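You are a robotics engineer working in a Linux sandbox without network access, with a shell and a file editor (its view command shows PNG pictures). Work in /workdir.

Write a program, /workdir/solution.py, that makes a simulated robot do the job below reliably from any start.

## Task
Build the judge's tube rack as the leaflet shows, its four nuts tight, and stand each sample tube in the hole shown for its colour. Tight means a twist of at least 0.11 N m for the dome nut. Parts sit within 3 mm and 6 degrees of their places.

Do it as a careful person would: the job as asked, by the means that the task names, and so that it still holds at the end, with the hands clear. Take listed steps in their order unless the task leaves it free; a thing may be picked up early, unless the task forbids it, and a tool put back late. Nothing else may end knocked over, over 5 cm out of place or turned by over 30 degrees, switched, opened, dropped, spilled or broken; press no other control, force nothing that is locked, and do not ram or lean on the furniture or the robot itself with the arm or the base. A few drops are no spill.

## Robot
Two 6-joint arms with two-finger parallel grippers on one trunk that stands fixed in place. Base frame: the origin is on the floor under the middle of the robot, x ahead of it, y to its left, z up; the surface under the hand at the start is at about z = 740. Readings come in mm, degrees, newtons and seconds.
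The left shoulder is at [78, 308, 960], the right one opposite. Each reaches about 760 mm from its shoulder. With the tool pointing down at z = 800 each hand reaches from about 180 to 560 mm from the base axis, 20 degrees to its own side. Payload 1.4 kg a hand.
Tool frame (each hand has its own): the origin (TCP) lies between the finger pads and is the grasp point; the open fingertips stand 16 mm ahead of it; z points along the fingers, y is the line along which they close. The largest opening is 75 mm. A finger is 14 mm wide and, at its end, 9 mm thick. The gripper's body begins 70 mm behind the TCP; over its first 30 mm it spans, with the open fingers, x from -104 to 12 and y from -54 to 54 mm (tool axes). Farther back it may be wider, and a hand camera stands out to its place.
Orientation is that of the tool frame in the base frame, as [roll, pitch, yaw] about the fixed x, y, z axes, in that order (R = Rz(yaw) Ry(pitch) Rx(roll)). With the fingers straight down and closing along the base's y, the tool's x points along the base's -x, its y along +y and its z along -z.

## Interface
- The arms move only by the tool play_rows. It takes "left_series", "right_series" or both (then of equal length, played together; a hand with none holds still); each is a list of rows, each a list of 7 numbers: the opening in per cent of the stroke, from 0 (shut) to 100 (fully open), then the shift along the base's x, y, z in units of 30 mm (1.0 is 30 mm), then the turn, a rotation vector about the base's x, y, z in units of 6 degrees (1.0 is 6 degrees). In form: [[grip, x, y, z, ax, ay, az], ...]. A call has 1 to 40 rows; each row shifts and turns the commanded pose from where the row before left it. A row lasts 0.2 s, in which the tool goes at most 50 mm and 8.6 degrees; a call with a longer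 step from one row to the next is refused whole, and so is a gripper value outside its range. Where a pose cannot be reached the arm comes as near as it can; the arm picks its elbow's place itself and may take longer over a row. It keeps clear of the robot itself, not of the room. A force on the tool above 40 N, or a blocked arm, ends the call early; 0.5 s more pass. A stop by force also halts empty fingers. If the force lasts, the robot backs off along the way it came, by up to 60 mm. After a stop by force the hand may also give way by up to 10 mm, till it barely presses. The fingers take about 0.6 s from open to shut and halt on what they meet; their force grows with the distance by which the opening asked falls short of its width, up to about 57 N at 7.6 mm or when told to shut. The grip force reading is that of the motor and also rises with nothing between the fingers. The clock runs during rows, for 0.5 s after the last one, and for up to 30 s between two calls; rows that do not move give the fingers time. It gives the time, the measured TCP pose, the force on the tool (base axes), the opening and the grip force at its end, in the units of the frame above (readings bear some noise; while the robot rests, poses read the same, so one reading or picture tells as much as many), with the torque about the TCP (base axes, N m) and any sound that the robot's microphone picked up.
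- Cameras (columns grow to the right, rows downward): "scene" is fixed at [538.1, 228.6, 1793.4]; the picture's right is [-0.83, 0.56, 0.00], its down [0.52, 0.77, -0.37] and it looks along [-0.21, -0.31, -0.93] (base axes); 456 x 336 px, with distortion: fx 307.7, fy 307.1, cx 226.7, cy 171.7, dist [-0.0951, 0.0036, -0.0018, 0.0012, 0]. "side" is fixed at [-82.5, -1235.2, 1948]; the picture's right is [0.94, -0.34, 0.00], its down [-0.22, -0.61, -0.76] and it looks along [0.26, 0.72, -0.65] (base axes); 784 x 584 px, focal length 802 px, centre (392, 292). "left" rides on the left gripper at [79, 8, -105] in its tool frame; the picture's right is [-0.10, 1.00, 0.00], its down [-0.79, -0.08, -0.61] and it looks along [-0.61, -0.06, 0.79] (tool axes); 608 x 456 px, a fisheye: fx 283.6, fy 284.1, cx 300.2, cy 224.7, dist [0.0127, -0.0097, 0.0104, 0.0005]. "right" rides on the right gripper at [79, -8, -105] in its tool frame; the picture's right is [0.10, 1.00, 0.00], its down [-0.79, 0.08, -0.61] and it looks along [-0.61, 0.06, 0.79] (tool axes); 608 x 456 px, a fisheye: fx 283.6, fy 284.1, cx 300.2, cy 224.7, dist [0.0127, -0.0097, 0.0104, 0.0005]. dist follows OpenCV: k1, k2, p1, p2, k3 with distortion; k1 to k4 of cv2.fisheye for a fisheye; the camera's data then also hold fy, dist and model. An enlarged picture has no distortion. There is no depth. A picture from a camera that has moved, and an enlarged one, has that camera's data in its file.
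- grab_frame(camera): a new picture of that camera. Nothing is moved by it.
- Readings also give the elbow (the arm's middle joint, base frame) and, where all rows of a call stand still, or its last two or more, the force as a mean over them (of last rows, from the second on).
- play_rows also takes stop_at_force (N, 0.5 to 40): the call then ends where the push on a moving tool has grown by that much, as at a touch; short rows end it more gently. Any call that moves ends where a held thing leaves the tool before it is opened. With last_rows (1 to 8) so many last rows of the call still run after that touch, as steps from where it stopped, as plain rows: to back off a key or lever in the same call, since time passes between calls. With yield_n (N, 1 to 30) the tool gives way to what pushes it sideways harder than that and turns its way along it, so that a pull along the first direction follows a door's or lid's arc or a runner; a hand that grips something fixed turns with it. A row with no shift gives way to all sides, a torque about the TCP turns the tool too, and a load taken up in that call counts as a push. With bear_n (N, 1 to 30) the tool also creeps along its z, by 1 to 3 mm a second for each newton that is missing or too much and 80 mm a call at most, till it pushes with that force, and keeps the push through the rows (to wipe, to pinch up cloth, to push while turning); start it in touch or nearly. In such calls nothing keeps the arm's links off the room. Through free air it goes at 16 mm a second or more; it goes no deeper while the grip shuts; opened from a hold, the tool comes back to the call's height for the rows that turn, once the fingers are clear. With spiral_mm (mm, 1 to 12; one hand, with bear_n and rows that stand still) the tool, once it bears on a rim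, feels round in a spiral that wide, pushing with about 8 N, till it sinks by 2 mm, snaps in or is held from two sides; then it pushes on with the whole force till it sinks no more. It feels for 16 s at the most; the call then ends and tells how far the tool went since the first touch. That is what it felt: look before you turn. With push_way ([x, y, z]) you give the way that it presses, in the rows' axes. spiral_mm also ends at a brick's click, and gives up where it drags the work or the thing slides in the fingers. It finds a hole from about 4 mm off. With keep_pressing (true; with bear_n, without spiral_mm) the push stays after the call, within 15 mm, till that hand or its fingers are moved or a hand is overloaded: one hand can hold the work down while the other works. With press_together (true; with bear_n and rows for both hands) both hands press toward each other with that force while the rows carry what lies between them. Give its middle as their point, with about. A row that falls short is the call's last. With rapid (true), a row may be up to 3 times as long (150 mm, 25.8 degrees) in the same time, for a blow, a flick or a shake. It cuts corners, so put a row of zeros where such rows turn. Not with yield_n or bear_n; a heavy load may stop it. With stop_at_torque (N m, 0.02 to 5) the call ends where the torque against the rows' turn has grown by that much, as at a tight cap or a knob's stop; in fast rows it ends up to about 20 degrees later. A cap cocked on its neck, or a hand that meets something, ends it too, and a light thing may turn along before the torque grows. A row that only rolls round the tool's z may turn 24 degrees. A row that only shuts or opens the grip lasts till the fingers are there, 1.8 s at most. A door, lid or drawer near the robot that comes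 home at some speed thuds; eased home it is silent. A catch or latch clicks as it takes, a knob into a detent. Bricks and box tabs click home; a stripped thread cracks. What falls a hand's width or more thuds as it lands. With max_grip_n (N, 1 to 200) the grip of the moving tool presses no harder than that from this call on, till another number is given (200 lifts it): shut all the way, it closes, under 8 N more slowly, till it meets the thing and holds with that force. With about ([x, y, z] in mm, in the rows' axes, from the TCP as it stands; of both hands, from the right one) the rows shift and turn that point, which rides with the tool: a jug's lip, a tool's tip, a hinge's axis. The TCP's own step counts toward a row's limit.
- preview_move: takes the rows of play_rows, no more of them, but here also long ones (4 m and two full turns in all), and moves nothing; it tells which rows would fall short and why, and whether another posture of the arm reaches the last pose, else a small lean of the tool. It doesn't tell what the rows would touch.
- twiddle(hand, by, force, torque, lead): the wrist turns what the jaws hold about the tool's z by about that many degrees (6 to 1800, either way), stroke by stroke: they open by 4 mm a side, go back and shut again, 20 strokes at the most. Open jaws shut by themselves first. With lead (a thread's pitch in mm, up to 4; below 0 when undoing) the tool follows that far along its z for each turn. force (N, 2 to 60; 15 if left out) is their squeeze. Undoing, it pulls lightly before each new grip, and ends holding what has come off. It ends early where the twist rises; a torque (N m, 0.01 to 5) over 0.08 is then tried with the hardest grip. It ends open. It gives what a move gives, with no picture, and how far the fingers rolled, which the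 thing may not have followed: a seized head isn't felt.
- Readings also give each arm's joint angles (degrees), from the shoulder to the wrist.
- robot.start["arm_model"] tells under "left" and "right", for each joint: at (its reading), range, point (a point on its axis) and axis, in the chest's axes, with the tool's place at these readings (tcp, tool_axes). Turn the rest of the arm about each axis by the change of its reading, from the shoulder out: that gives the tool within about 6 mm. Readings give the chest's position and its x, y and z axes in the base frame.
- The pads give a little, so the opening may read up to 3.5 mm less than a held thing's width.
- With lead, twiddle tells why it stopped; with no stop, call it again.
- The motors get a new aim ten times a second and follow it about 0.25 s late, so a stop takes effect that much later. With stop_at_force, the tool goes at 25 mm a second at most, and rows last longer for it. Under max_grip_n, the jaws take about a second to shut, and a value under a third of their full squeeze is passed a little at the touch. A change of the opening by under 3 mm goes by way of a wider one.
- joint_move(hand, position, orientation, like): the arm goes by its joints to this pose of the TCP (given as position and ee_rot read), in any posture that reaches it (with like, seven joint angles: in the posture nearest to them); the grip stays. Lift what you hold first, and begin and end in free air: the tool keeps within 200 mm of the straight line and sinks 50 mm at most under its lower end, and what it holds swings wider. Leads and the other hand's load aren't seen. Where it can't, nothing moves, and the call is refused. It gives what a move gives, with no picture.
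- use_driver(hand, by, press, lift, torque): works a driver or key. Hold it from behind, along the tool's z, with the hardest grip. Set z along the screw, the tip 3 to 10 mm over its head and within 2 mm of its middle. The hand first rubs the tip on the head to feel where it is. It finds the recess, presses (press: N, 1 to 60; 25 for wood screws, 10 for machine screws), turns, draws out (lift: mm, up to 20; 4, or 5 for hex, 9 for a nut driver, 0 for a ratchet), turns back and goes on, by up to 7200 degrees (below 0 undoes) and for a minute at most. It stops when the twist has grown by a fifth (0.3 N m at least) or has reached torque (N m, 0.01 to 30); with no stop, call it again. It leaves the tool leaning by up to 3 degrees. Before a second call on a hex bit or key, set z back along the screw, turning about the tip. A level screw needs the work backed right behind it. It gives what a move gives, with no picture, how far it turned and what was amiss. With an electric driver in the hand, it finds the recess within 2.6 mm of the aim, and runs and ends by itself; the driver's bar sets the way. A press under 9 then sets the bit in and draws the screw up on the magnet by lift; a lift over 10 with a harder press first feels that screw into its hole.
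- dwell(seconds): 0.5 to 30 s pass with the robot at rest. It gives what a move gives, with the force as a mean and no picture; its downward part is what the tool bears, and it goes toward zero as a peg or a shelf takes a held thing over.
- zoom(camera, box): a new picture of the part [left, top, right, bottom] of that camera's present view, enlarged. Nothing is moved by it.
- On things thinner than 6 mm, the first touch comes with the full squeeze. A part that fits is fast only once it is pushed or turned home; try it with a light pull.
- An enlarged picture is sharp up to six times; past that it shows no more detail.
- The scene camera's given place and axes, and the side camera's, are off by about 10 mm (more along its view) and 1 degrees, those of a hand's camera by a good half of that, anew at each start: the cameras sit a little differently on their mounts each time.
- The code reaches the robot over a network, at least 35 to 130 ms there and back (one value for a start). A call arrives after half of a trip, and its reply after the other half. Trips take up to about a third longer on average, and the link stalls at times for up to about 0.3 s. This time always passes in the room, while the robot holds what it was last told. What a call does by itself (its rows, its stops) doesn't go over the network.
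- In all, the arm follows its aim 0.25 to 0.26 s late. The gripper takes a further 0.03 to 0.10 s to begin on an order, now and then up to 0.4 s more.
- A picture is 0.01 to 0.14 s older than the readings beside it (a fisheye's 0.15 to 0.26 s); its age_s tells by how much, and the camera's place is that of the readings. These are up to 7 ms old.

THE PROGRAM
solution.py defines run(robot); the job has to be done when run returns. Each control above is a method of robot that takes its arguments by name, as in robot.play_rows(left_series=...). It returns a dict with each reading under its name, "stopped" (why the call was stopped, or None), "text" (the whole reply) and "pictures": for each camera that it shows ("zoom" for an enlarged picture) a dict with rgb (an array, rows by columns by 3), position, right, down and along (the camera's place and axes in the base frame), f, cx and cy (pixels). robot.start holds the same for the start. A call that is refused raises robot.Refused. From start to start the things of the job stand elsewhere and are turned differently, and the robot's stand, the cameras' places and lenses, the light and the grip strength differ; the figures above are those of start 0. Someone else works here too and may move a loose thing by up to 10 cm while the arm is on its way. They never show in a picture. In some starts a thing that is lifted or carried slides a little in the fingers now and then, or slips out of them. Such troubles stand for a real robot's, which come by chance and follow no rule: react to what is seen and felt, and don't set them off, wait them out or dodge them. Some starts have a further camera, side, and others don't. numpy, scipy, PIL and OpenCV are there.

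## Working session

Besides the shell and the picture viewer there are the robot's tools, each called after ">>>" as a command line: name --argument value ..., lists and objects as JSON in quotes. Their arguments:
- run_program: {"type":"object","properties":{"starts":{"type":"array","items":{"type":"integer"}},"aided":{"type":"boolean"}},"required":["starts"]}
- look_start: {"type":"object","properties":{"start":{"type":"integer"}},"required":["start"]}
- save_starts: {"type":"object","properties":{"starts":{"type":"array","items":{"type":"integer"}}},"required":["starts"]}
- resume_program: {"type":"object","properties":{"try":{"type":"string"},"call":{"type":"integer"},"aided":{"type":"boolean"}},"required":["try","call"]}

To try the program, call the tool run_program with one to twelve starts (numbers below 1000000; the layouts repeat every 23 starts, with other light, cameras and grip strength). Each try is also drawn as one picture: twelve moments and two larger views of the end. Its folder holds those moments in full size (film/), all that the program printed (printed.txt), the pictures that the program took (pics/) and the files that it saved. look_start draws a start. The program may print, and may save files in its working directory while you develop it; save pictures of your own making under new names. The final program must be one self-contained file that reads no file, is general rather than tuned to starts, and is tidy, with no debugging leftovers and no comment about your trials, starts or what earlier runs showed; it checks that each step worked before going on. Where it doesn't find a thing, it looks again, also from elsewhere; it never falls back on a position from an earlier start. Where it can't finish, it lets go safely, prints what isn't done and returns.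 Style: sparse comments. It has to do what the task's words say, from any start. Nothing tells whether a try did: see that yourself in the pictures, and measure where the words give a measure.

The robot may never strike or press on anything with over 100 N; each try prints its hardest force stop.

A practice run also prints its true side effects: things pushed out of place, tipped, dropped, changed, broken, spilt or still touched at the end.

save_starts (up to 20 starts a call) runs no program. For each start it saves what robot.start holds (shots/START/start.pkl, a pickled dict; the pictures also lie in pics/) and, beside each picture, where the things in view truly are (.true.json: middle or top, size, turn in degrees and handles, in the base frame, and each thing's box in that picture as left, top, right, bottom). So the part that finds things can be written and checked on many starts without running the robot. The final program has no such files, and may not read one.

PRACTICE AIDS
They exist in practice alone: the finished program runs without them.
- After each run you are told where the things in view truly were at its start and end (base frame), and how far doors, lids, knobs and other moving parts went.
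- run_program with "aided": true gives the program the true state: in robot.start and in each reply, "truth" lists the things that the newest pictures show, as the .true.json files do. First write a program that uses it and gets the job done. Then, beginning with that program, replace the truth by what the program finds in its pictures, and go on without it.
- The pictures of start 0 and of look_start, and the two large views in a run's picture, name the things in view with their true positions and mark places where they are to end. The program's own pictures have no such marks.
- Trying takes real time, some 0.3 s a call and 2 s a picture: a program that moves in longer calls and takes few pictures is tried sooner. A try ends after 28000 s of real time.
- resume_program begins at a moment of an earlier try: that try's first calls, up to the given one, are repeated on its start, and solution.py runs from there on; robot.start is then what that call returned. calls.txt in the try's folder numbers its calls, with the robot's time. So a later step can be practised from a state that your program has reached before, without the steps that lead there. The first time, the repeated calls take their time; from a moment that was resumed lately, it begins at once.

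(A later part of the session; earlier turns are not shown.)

```bash
cd /workdir; grep -v "fingers\|CHECKP" runs/028_start26/log.txt | cut -c1-190 | head -120
```

```text
  572 STEP 1 calls 0 parts 10
  572 PLAN nut   [431.  66. 740.] right lean 12  cost 0.5 -> rack [-63. -19.  60.] drop 0
  577    l glide.line [ 422.4 -120.1  861.3] lag [-0.1  0.6 -1.3] F [-0. -1. -1.] Mz -0.03 op 21.2 
  583    l go.travel [268.7 471.6 992.4] lag [-1.3  1.6  2.5] F [2. 2. 0.] Mz -0.03 op 21.2 
  589    r go.travel [429.9  62.9 819.3] lag [ 0.1 -1.   0.7] F [ 7.  6. -2.] Mz 0.02 op 32.9 
  590    r move.pick [431.1  61.3 819.5] lag [ 0.  -1.4 -0.2] F [1. 1. 0.] Mz -0.01 op 32.9 
  590  fit001 examine.examine_part pic0 0.62 [ 0.1  0.4  0.  -0.  -0.  -0. ]
  590  fit002 examine.examine_part pic0 0.32 [ 1.8  1.4 -0.1  0.  -0.   0. ]
  590  fit003 examine.examine_part pic0 0.78 [0.8 0.7 0.1 0.  0.  2.8]
  592    r glide.line [432.2  62.5 819.3] lag [ 1.6 -0.9  0.7] F [-5. -4. -1.] Mz -0.04 op 32.9 
  593    r glide.line [432.9  62.8 782. ] lag [ 2.3 -0.6  1.3] F [-1. -1.  1.] Mz 0.01 op 32.9 
  594    r onward.line [429.5  62.3 778.7] lag [ 1.2 -1.6 -0.5] F [ 4.  3. -0.] Mz -0.01 op 32.9 
  595    r onward.line [430.5  63.4 781.2] lag [ 1.1 -1.5  0. ] F [ 5.  4. -1.] Mz -0.01 op 32.9 
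  597    r onward.line [430.1  62.9 760.1] lag [ 0.5 -2.   1.4] F [-1. -0.  1.] Mz 0.01 op 32.9 
  598    r onward.line [431.2  64.1 758.7] lag [ 1.1 -1.3  1.5] F [-3. -2.  2.] Mz -0.01 op 32.9 
  602    r glide.line [431.1  62.5 777.2] lag [ 0.4 -1.2 -1. ] F [ 1.  2. -1.] Mz -0.05 op 14.6 
  606    r go.travel [ 472.4 -132.7  858.6] lag [ 2.2 -1.6 -0.8] F [ 4.  2. -0.] Mz -0.01 op 14.6 
  608    r glide.line [ 470.  -132.3  850.1] lag [-0.3 -1.2  0.7] F [ 2.  1. -1.] Mz 0.03 op 14.6 
  608    r onward.line [ 469.9 -130.2  849. ] lag [-0.5 -0.5  0.1] F [ 0.  0. -0.] Mz 0.03 op 14.6 
  609    r thread_on.hover [ 470.1 -130.8  849. ] lag [-0.5 -0.5  0.1] F [-1.  0. -0.] Mz 0.05 op 14.6 
  609  fit004 hover.examine_held pic1 0.62 [ 0.1  0.7 -0.2 -0.6  0.6 -1.7]
  609  fit005 hover.examine_slab pic2 0.91 [ 0.5  2.1  0.7 -0.3 -0.2  0.3]
  611    r onward.line [ 471.7 -133.6  842.4] lag [ 1.  -0.6  1.7] F [-3. -0. -1.] Mz -0.03 op 14.6 
  612    r onward.line [ 469.2 -134.5  838.5] lag [ 0.  -1.5 -0.6] F [ 3.  2. -1.] Mz -0.01 op 14.6 
  613    r onward.line [ 470.1 -133.   839.8] lag [ 0.  -1.  -1.7] F [-0.  0. -2.] Mz 0.00 op 14.6 
  615    r onward.line [ 470.7 -133.3  837.3] lag [ 0.6 -0.8  4.6] F [-2. -1.  8.] Mz 0.00 op 14.6 
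  617    r glide.line [ 471.7 -133.9  846.9] lag [ 1.5 -0.4 -0.9] F [ 0.  1. -1.] Mz -0.03 op 14.6 
  619    r go.travel [ 471.6 -133.6  856.8] lag [ 1.4 -0.1 -1. ] F [-3.  0. -2.] Mz 0.02 op 14.6 
  621    r glide.line [ 470.6 -133.7  848.1] lag [ 0.5 -0.2  0.4] F [-2. -0. -0.] Mz 0.01 op 14.6 
  622    r onward.line [ 470.4 -133.7  847.5] lag [ 0.7 -0.3  0.1] F [-0.  1.  0.] Mz 0.05 op 14.6 
  623    r thread_on.hover [ 470.4 -134.   847.1] lag [ 0.7 -0.3  0.1] F [1. 1. 1.] Mz -0.02 op 14.6 
  623  fit006 hover.examine_held pic3 0.66 [ 0.2 -0.2 -0.2 -1.   0.1  0.3]
  623  fit007 hover.examine_slab pic4 0.91 [ 0.5  1.1  0.7 -0.  -0.5  0. ]
  625    r onward.line [ 469.  -134.5  840.8] lag [-0.1 -0.5  0.2] F [-1. -1.  1.] Mz -0.01 op 14.6 
  626    r onward.line [ 470.2 -134.8  841.1] lag [ 0.2 -0.8  0.7] F [-3. -0.  0.] Mz -0.03 op 14.6 
  627    r onward.line [ 470.9 -134.4  840.6] lag [ 1.3 -0.8  0.6] F [-3. -1.  0.] Mz 0.00 op 14.6 
  628    r onward.line [ 470.6 -134.8  837.2] lag [ 2.1 -1.2  7.1] F [ 3.  1. 13.] Mz 0.01 op 14.6 
  630    r glide.line [ 470.1 -135.2  846.6] lag [ 0.2 -0.7 -1. ] F [ 0.  0. -1.] Mz 0.00 op 14.6 
  633    r go.travel [ 470.4 -134.7  857. ] lag [ 0.5 -0.2 -0.5] F [ 0.  0. -2.] Mz 0.02 op 14.6 
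  634    r glide.line [ 470.5 -135.5  849.5] lag [ 0.6 -1.   1.9] F [-1.  1.  1.] Mz 0.04 op 14.6 
  635    r onward.line [ 469.2 -134.2  846.9] lag [ 0.  -0.8  1.2] F [-0. -1.  1.] Mz -0.05 op 14.6 
  636    r thread_on.hover [ 469.8 -134.6  845.6] lag [ 0.3 -0.6 -0.1] F [ 7.  2. -1.] Mz 0.00 op 14.6 
  636  fit008 hover.examine_held pic5 0.76 [ 0.4  0.1 -0.3  1.2 -0.8  1.8]
  636  fit009 hover.examine_slab pic6 0.89 [-0.7 -1.1  0.8  0.1 -0.  -0.2]
  638    r onward.line [ 472.7 -132.6  843.3] lag [ 1.5 -0.9  1.6] F [-3. -1. -1.] Mz 0.03 op 14.6 
  639    r onward.line [ 470.3 -131.4  841.3] lag [ 0.4 -0.1  1.4] F [ 1.  0. -1.] Mz 0.00 op 14.6 
  640    r onward.line [ 471.4 -132.7  841. ] lag [ 0.2 -0.5  0.8] F [-2.  0. -0.] Mz 0.00 op 14.6 
  642    r onward.line [ 471.6 -132.4  837.5] lag [ 0.3 -0.7  6.8] F [ 0.  0. 12.] Mz 0.00 op 14.6 
  643    r glide.line [ 473.  -131.9  848.3] lag [ 1.4  0.3 -0.3] F [ 1.  1. -2.] Mz -0.01 op 14.6 
  646    r go.travel [ 470.4 -133.7  856.8] lag [ 0.7 -0.6 -1.7] F [ 1.  1. -1.] Mz -0.05 op 14.6 
  647    r glide.line [ 469.4 -133.4  849.8] lag [-0.4 -0.3  1.2] F [2. 1. 0.] Mz 0.00 op 14.6 
  648    r onward.line [ 470.2 -133.6  848.5] lag [ 0.1 -0.8  1.2] F [0. 0. 1.] Mz 0.01 op 14.6 
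  649    r thread_on.hover [ 470.2 -133.6  848.4] lag [ 0.1 -0.8  1.1] F [0. 1. 0.] Mz -0.02 op 14.6 
  649  fit010 hover.examine_held pic7 0.64 [ 0.1  0.2 -0.1 -0.3  0.8 -2.6]
  649  fit011 hover.examine_slab pic8 0.91 [-0.   1.5  0.9  0.  -0.4  0. ]
  651    r onward.line [ 468.7 -136.1  840.8] lag [ 0.7 -0.9  0.4] F [ 3.  0. -1.] Mz -0.02 op 14.6 
  652    r onward.line [ 468.8 -136.3  841.5] lag [ 1.3 -1.1  0.5] F [-1.  0. -1.] Mz -0.04 op 14.6 
  653    r onward.line [ 468.8 -136.2  841.5] lag [ 2.  -1.3  0.5] F [-2. -1. -0.] Mz -0.05 op 14.6 
  655    r onward.line [ 467.5 -134.7  837.1] lag [ 1.5 -0.1  6. ] F [ 2.  0. 11.] Mz 0.01 op 14.6 
  657    r glide.line [ 470.7 -136.6  847. ] lag [ 2.5 -0.6 -1.4] F [ 0.  0. -2.] Mz -0.02 op 14.6 
  660    r go.travel [ 472.3 -136.5  858.9] lag [ 1.5 -0.8  0.5] F [ 0. -1. -1.] Mz -0.02 op 14.6 
  661    r glide.line [ 472.3 -136.6  848.7] lag [ 1.4 -0.9  0.3] F [ 0. -1.  1.] Mz -0.01 op 14.6 
  662    r onward.line [ 471.2 -135.8  848. ] lag [ 1.8 -0.9 -0.1] F [-2. -1. -1.] Mz -0.02 op 14.6 
  663    r thread_on.hover [ 471.2 -136.   847.7] lag [ 1.8 -0.9 -0. ] F [-3. -1. -1.] Mz -0.02 op 14.6 
  663  fit012 hover.examine_held pic9 0.85 [ 0.2 -0.2 -0.2  0.1 -0.6  2.4]
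  663  fit013 hover.examine_slab pic10 0.91 [ 1.5 -0.8  0.9 -0.4 -0.6  0.6]
  665    r onward.line [ 466.7 -134.   841.8] lag [ 0.6 -1.6  0.2] F [ 3.  1. -0.] Mz 0.02 op 14.6 
  666    r onward.line [ 467.4 -133.4  842.9] lag [ 0.2 -1.6  1.5] F [-3. -1. -1.] Mz -0.03 op 14.6 
  667    r onward.line [ 467.9 -133.   841.5] lag [ 0.2 -1.4  1.4] F [-4. -1.  1.] Mz 0.00 op 14.6 
  669    r onward.line [ 468.4 -134.1  835.1] lag [ 0.8 -2.2  4.9] F [-0. -0.  2.] Mz -0.04 op 14.7 
  672    r glide.line [ 470.1 -134.2  863.6] lag [ 1.1 -0.6 -0.5] F [-0. -1. -1.] Mz -0.02 op 22.6 
  673    r move.thread_on [ 469.3 -133.6  862.2] lag [ 1.1 -0.6 -0.5] F [-0. -0. -1.] Mz -0.01 op 22.6 
  673  fit014 thread_on.examine_seat pic11 0.82 [ 0.2 -0.4  3.6  1.   0.3 50.6]
  673 STEP 2 calls 78 parts 11
  677    r go.travel [ 470.8 -131.3  860.4] lag [ 0.3  0.7 -0. ] F [3. 1. 0.] Mz -0.03 op 24.2 
  678    r advance.screw_down [ 471.3 -132.   861.3] lag [ 0.3  0.7 -0. ] F [2. 0. 0.] Mz -0.03 op 24.2 
  678  fit015 screw_down.examine_slab pic12 0.79 [ 0.2  0.8  0.1  0.2 -0.3  0.1]
  678  fit016 screw_down.examine_seat pic13 0.78 [ 0.8  0.1  4.6  1.4  1.2 50.1]
  680    r glide.line [ 469.8 -132.7  854.3] lag [-0.1 -0.8  2.5] F [-1. -1.  0.] Mz 0.02 op 24.2 
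  682    r glide.line [ 470.5 -133.8  835.2] lag [ 0.5 -1.8  2.4] F [ 0. -0.  1.] Mz -0.02 op 24.2 
  690    r screw_down.arc [ 470.6 -133.   834.3] lag [ 0.7 -1.   4. ] F [ 2. -0.  7.] Mz 0.00 op 14.4 
  695    r screw_down.arc [ 469.8 -132.1  831.1] lag [-0.  -0.2 -1.5] F [3. 1. 0.] Mz -0.01 op 23.5 
  703    r screw_down.arc [ 470.8 -133.3  831.5] lag [ 0.9 -1.3  1.8] F [4. 1. 2.] Mz 0.03 op 14.6 
  709    r screw_down.arc [ 470.8 -132.   831.6] lag [ 1.  -0.1 -0.6] F [-6. -3. -0.] Mz 0.00 op 23.6 
  716    r screw_down.arc [ 470.6 -133.4  832.1] lag [ 0.7 -1.4  2.6] F [3. 1. 4.] Mz 0.04 op 14.5 
  721    r screw_down.arc [ 471.1 -133.1  830.6] lag [ 1.2 -1.2 -1.3] F [ 5.  2. -1.] Mz -0.03 op 23.5 
  728    r screw_down.arc [ 470.9 -133.1  832.3] lag [ 1.  -1.1  3.2] F [3. 1. 3.] Mz -0.01 op 14.5 
  733    r screw_down.arc [ 471.7 -132.4  831.7] lag [ 1.9 -0.5  0. ] F [-7. -3. -1.] Mz -0.03 op 23.5 
  740    r screw_down.arc [ 471.1 -133.6  831.7] lag [ 1.2 -1.6  2.8] F [2. 0. 4.] Mz 0.04 op 14.4 
  745    r screw_down.arc [ 471.4 -132.   831.4] lag [ 1.6 -0.2 -0.1] F [ 8.  3. -1.] Mz -0.08 op 23.5 
  752    r screw_down.arc [ 471.3 -133.7  831.5] lag [ 1.4 -1.7  2.9] F [ 7. -0.  2.] Mz 0.02 op 14.7 
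  758    r screw_down.arc [ 473.4 -133.2  831.5] lag [ 3.5 -1.3  0.3] F [-1. -0. -0.] Mz -0.03 op 23.7 
  765    r screw_down.arc [ 471.4 -133.8  831. ] lag [ 1.5 -1.8  2.7] F [ 3. -0.  4.] Mz 0.04 op 14.8 
  770    r screw_down.arc [ 472.7 -133.6  831.2] lag [ 2.8 -1.7  0.2] F [7. 4. 0.] Mz -0.03 op 23.5 
  777    r screw_down.arc [ 471.9 -133.9  831.2] lag [ 2.  -1.9  3.1] F [ 4. -1.  6.] Mz 0.01 op 14.5 
  783    r screw_down.arc [ 473.  -132.8  830.8] lag [ 3.1 -1.   0.2] F [-2. -0.  0.] Mz -0.03 op 23.4 
  790    r screw_down.arc [ 471.8 -133.7  830.4] lag [ 1.9 -1.7  2.7] F [-8. -3.  1.] Mz -0.02 op 14.7 
  795    r screw_down.arc [ 473.3 -132.6  829.6] lag [ 3.5 -0.8 -0.7] F [ 5.  3. -1.] Mz -0.05 op 23.4 
  802    r screw_down.arc [ 472.4 -133.9  829.6] lag [ 2.5 -1.9  2.1] F [-8. -2.  0.] Mz 0.07 op 14.5 
  808    r screw_down.arc [ 473.4 -132.9  829.4] lag [ 3.5 -1.  -0.7] F [ 5.  2. -1.] Mz 0.01 op 23.4 
  814    r screw_down.arc [ 472.3 -134.2  830. ] lag [ 2.4 -2.2  2.8] F [ 2. -1.  6.] Mz 0.01 op 14.5 
  820    r screw_down.arc [ 473.9 -133.3  830.1] lag [ 4.  -1.5  0.3] F [ 4.  3. -1.] Mz -0.01 op 23.4 
  827    r screw_down.arc [ 472.4 -134.1  830.3] lag [ 2.5 -2.1  3.3] F [ 3. -0.  7.] Mz 0.01 op 14.4 
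  832    r screw_down.arc [ 474.2 -133.3  830.1] lag [ 4.3 -1.5  0.4] F [ 2.  0. -1.] Mz -0.02 op 23.4 
  839    r screw_down.arc [ 472.8 -134.3  829.7] lag [ 2.8 -2.3  2.7] F [-2. -1.  2.] Mz 0.02 op 14.5 
  845    r screw_down.arc [ 475.5 -133.6  829.4] lag [ 5.6 -1.8 -0.3] F [-1. -1. -0.] Mz -0.03 op 23.6 
  853    r screw_down.arc [ 473.3 -135.2  829.3] lag [ 3.3 -3.2  2.2] F [-2. -0.  2.] Mz 0.00 op 14.6 
  858    r screw_down.arc [ 474.9 -133.5  829.7] lag [ 5.  -1.7  0.1] F [ 3.  1. -2.] Mz -0.03 op 23.7 
  866    r screw_down.arc [ 473.  -134.6  830.3] lag [ 3.  -2.6  3.3] F [5. 0. 2.] Mz 0.02 op 14.6 
  872    r screw_down.arc [ 474.8 -134.5  830.5] lag [ 4.8 -2.7  0.7] F [-1. -1. -0.] Mz -0.03 op 23.8 
  879    r screw_down.arc [ 472.9 -134.   830.1] lag [ 3.  -2.   3.1] F [2. 0. 4.] Mz 0.00 op 14.7 
  884    r screw_down.arc [ 476.3 -132.4  829.7] lag [ 6.4 -0.6 -0.1] F [7. 3. 1.] Mz -0.05 op 23.7 
  891    r screw_down.arc [ 473.9 -135.5  829.6] lag [ 3.9 -3.5  2.6] F [ 3. -1.  4.] Mz 0.00 op 14.7 
  896    r screw_down.arc [ 476.5 -133.4  829.6] lag [ 6.6 -1.6 -0.1] F [4. 2. 2.] Mz -0.05 op 23.3 
  905    r screw_down.arc [ 474.9 -135.4  829.9] lag [ 4.4 -3.2  5. ] F [-3. -2. -0.] Mz -0.04 op 14.7 stopped in row 13 (right hand): the torque grew by the amount asked; the commanded pose
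  910    r screw_down.arc [ 470.9 -132.9  828.8] lag [ 1.  -1.  -0.8] F [-3. -2.  1.] Mz 0.00 op 23.5 
  910  fit017 screw_down.examine_slab pic14 0.79 [-2.9 -1.9 -1.5 -0.   0.3 -2.5]
  913    r screw_down.arc [ 473.7 -135.3  829.1] lag [ 0.8 -1.9  0.4] F [-5. -2. -0.] Mz 0.08 op 13.9 
  915    r screw_down.arc [ 473.2 -134.8  829.4] lag [ 0.3 -1.6  0.5] F [4. 2. 2.] Mz 0.15 op 13.9 
  917    r screw_down.arc [ 473.1 -134.7  829.3] lag [ 0.2 -1.5  0.4] F [4. 2. 3.] Mz 0.13 op 13.9 
```

View /workdir/runs/028_start26/film.png

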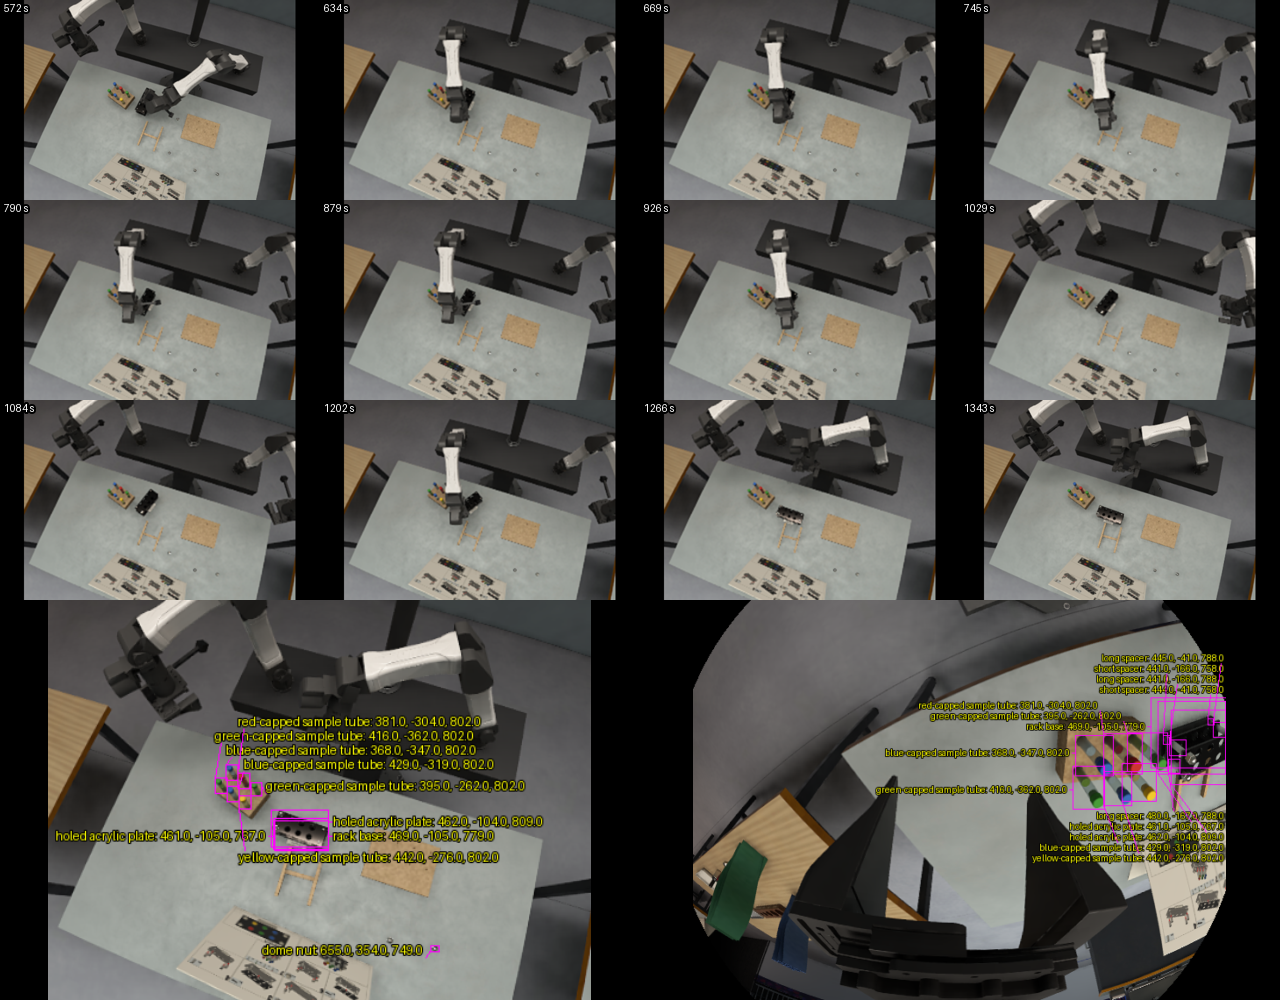

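```bash
cd /workdir && wc -l src/*.py && ls runs | tail -20 && ls dev
```

```text
   205 src/a_geom.py
   339 src/b_vision.py
   155 src/c_hand.py
   139 src/d_room.py
   217 src/e_calib.py
   212 src/f_find.py
   166 src/g_scene.py
   331 src/h_plan.py
   389 src/i_work.py
    98 src/j_job.py
  2251 total
019_start26
019_start27
019_start28
019_start30
019_start35
019_start36
019_start37
019_start38
019_start40
019_start42
019_start45
020_start23
021_start26
022_start26
023_start26
024_start26
025_start26
026_start27
027_start27
028_start26
S.py
T.py
build.py
cal0.pkl
cal0.py
cal1.pkl
cal1.py
cal23.pkl
cal26.pkl
cal27.pkl
cal28.pkl
cal30.pkl
cal35.pkl
cal36.pkl
cal37.pkl
cal38.pkl
cal40.pkl
cal42.pkl
cal45.pkl
cal7.pkl
cands.pkl
fing0.py
fing1.py
geo0.py
geo1.py
geo2.py
go.py
hand0.py
hand1.py
kin0.py
lay.py
leaf23.png
leaf26.png
leaf27.png
leaf28.png
leaf30.png
leaf35.png
leaf36.png
leaf37.png
leaf38.png
leaf40.png
leaf42.png
leaf45.png
lib0.py
m.png
m1.png
m13.png
m15.png
m2.png
m3.png
m9.png
mont.py
mos23.png
mos26.png
mos27.png
mos28.png
mos30.png
mos35.png
mos36.png
mos37.png
mos38.png
mos40.png
mos42.png
mos45.png
o1.txt
o2.txt
par.sh
rows23.pkl
rows26.pkl
rows27.pkl
rows28.pkl
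rows30.pkl
rows36.pkl
scaled1.pkl
scaled13.pkl
scaled15.pkl
scaled2.pkl
scaled9.pkl
scene23.pkl
scene26.pkl
scene27.pkl
scene28.pkl
scene30.pkl
scene35.pkl
scene36.pkl
scene37.pkl
scene38.pkl
scene40.pkl
scene42.pkl
scene45.pkl
state1.pkl
state13.pkl
state15.pkl
state2.pkl
t_board.py
t_boot.py
t_cal.py
t_geo.py
t_lay.py
t_leaf.py
t_mos.py
t_parts.py
t_plan.py
t_scene.py
t_small.py
t_tmp.py
t_tmp2.py
t_v.py
t_views.py
t_views2.py
tab.py
v.png
vis0.py
x_a.py
x_b.py
x_c.py
x_common.py
x_d.py
x_dev.py
x_e.py
x_f.py
x_g.py
x_h.py
x_head.py
x_i.py
x_j.py
x_k.py
x_l.py
x_m.py
x_n.py
x_parts.py
x_run.py
x_survey.py
```

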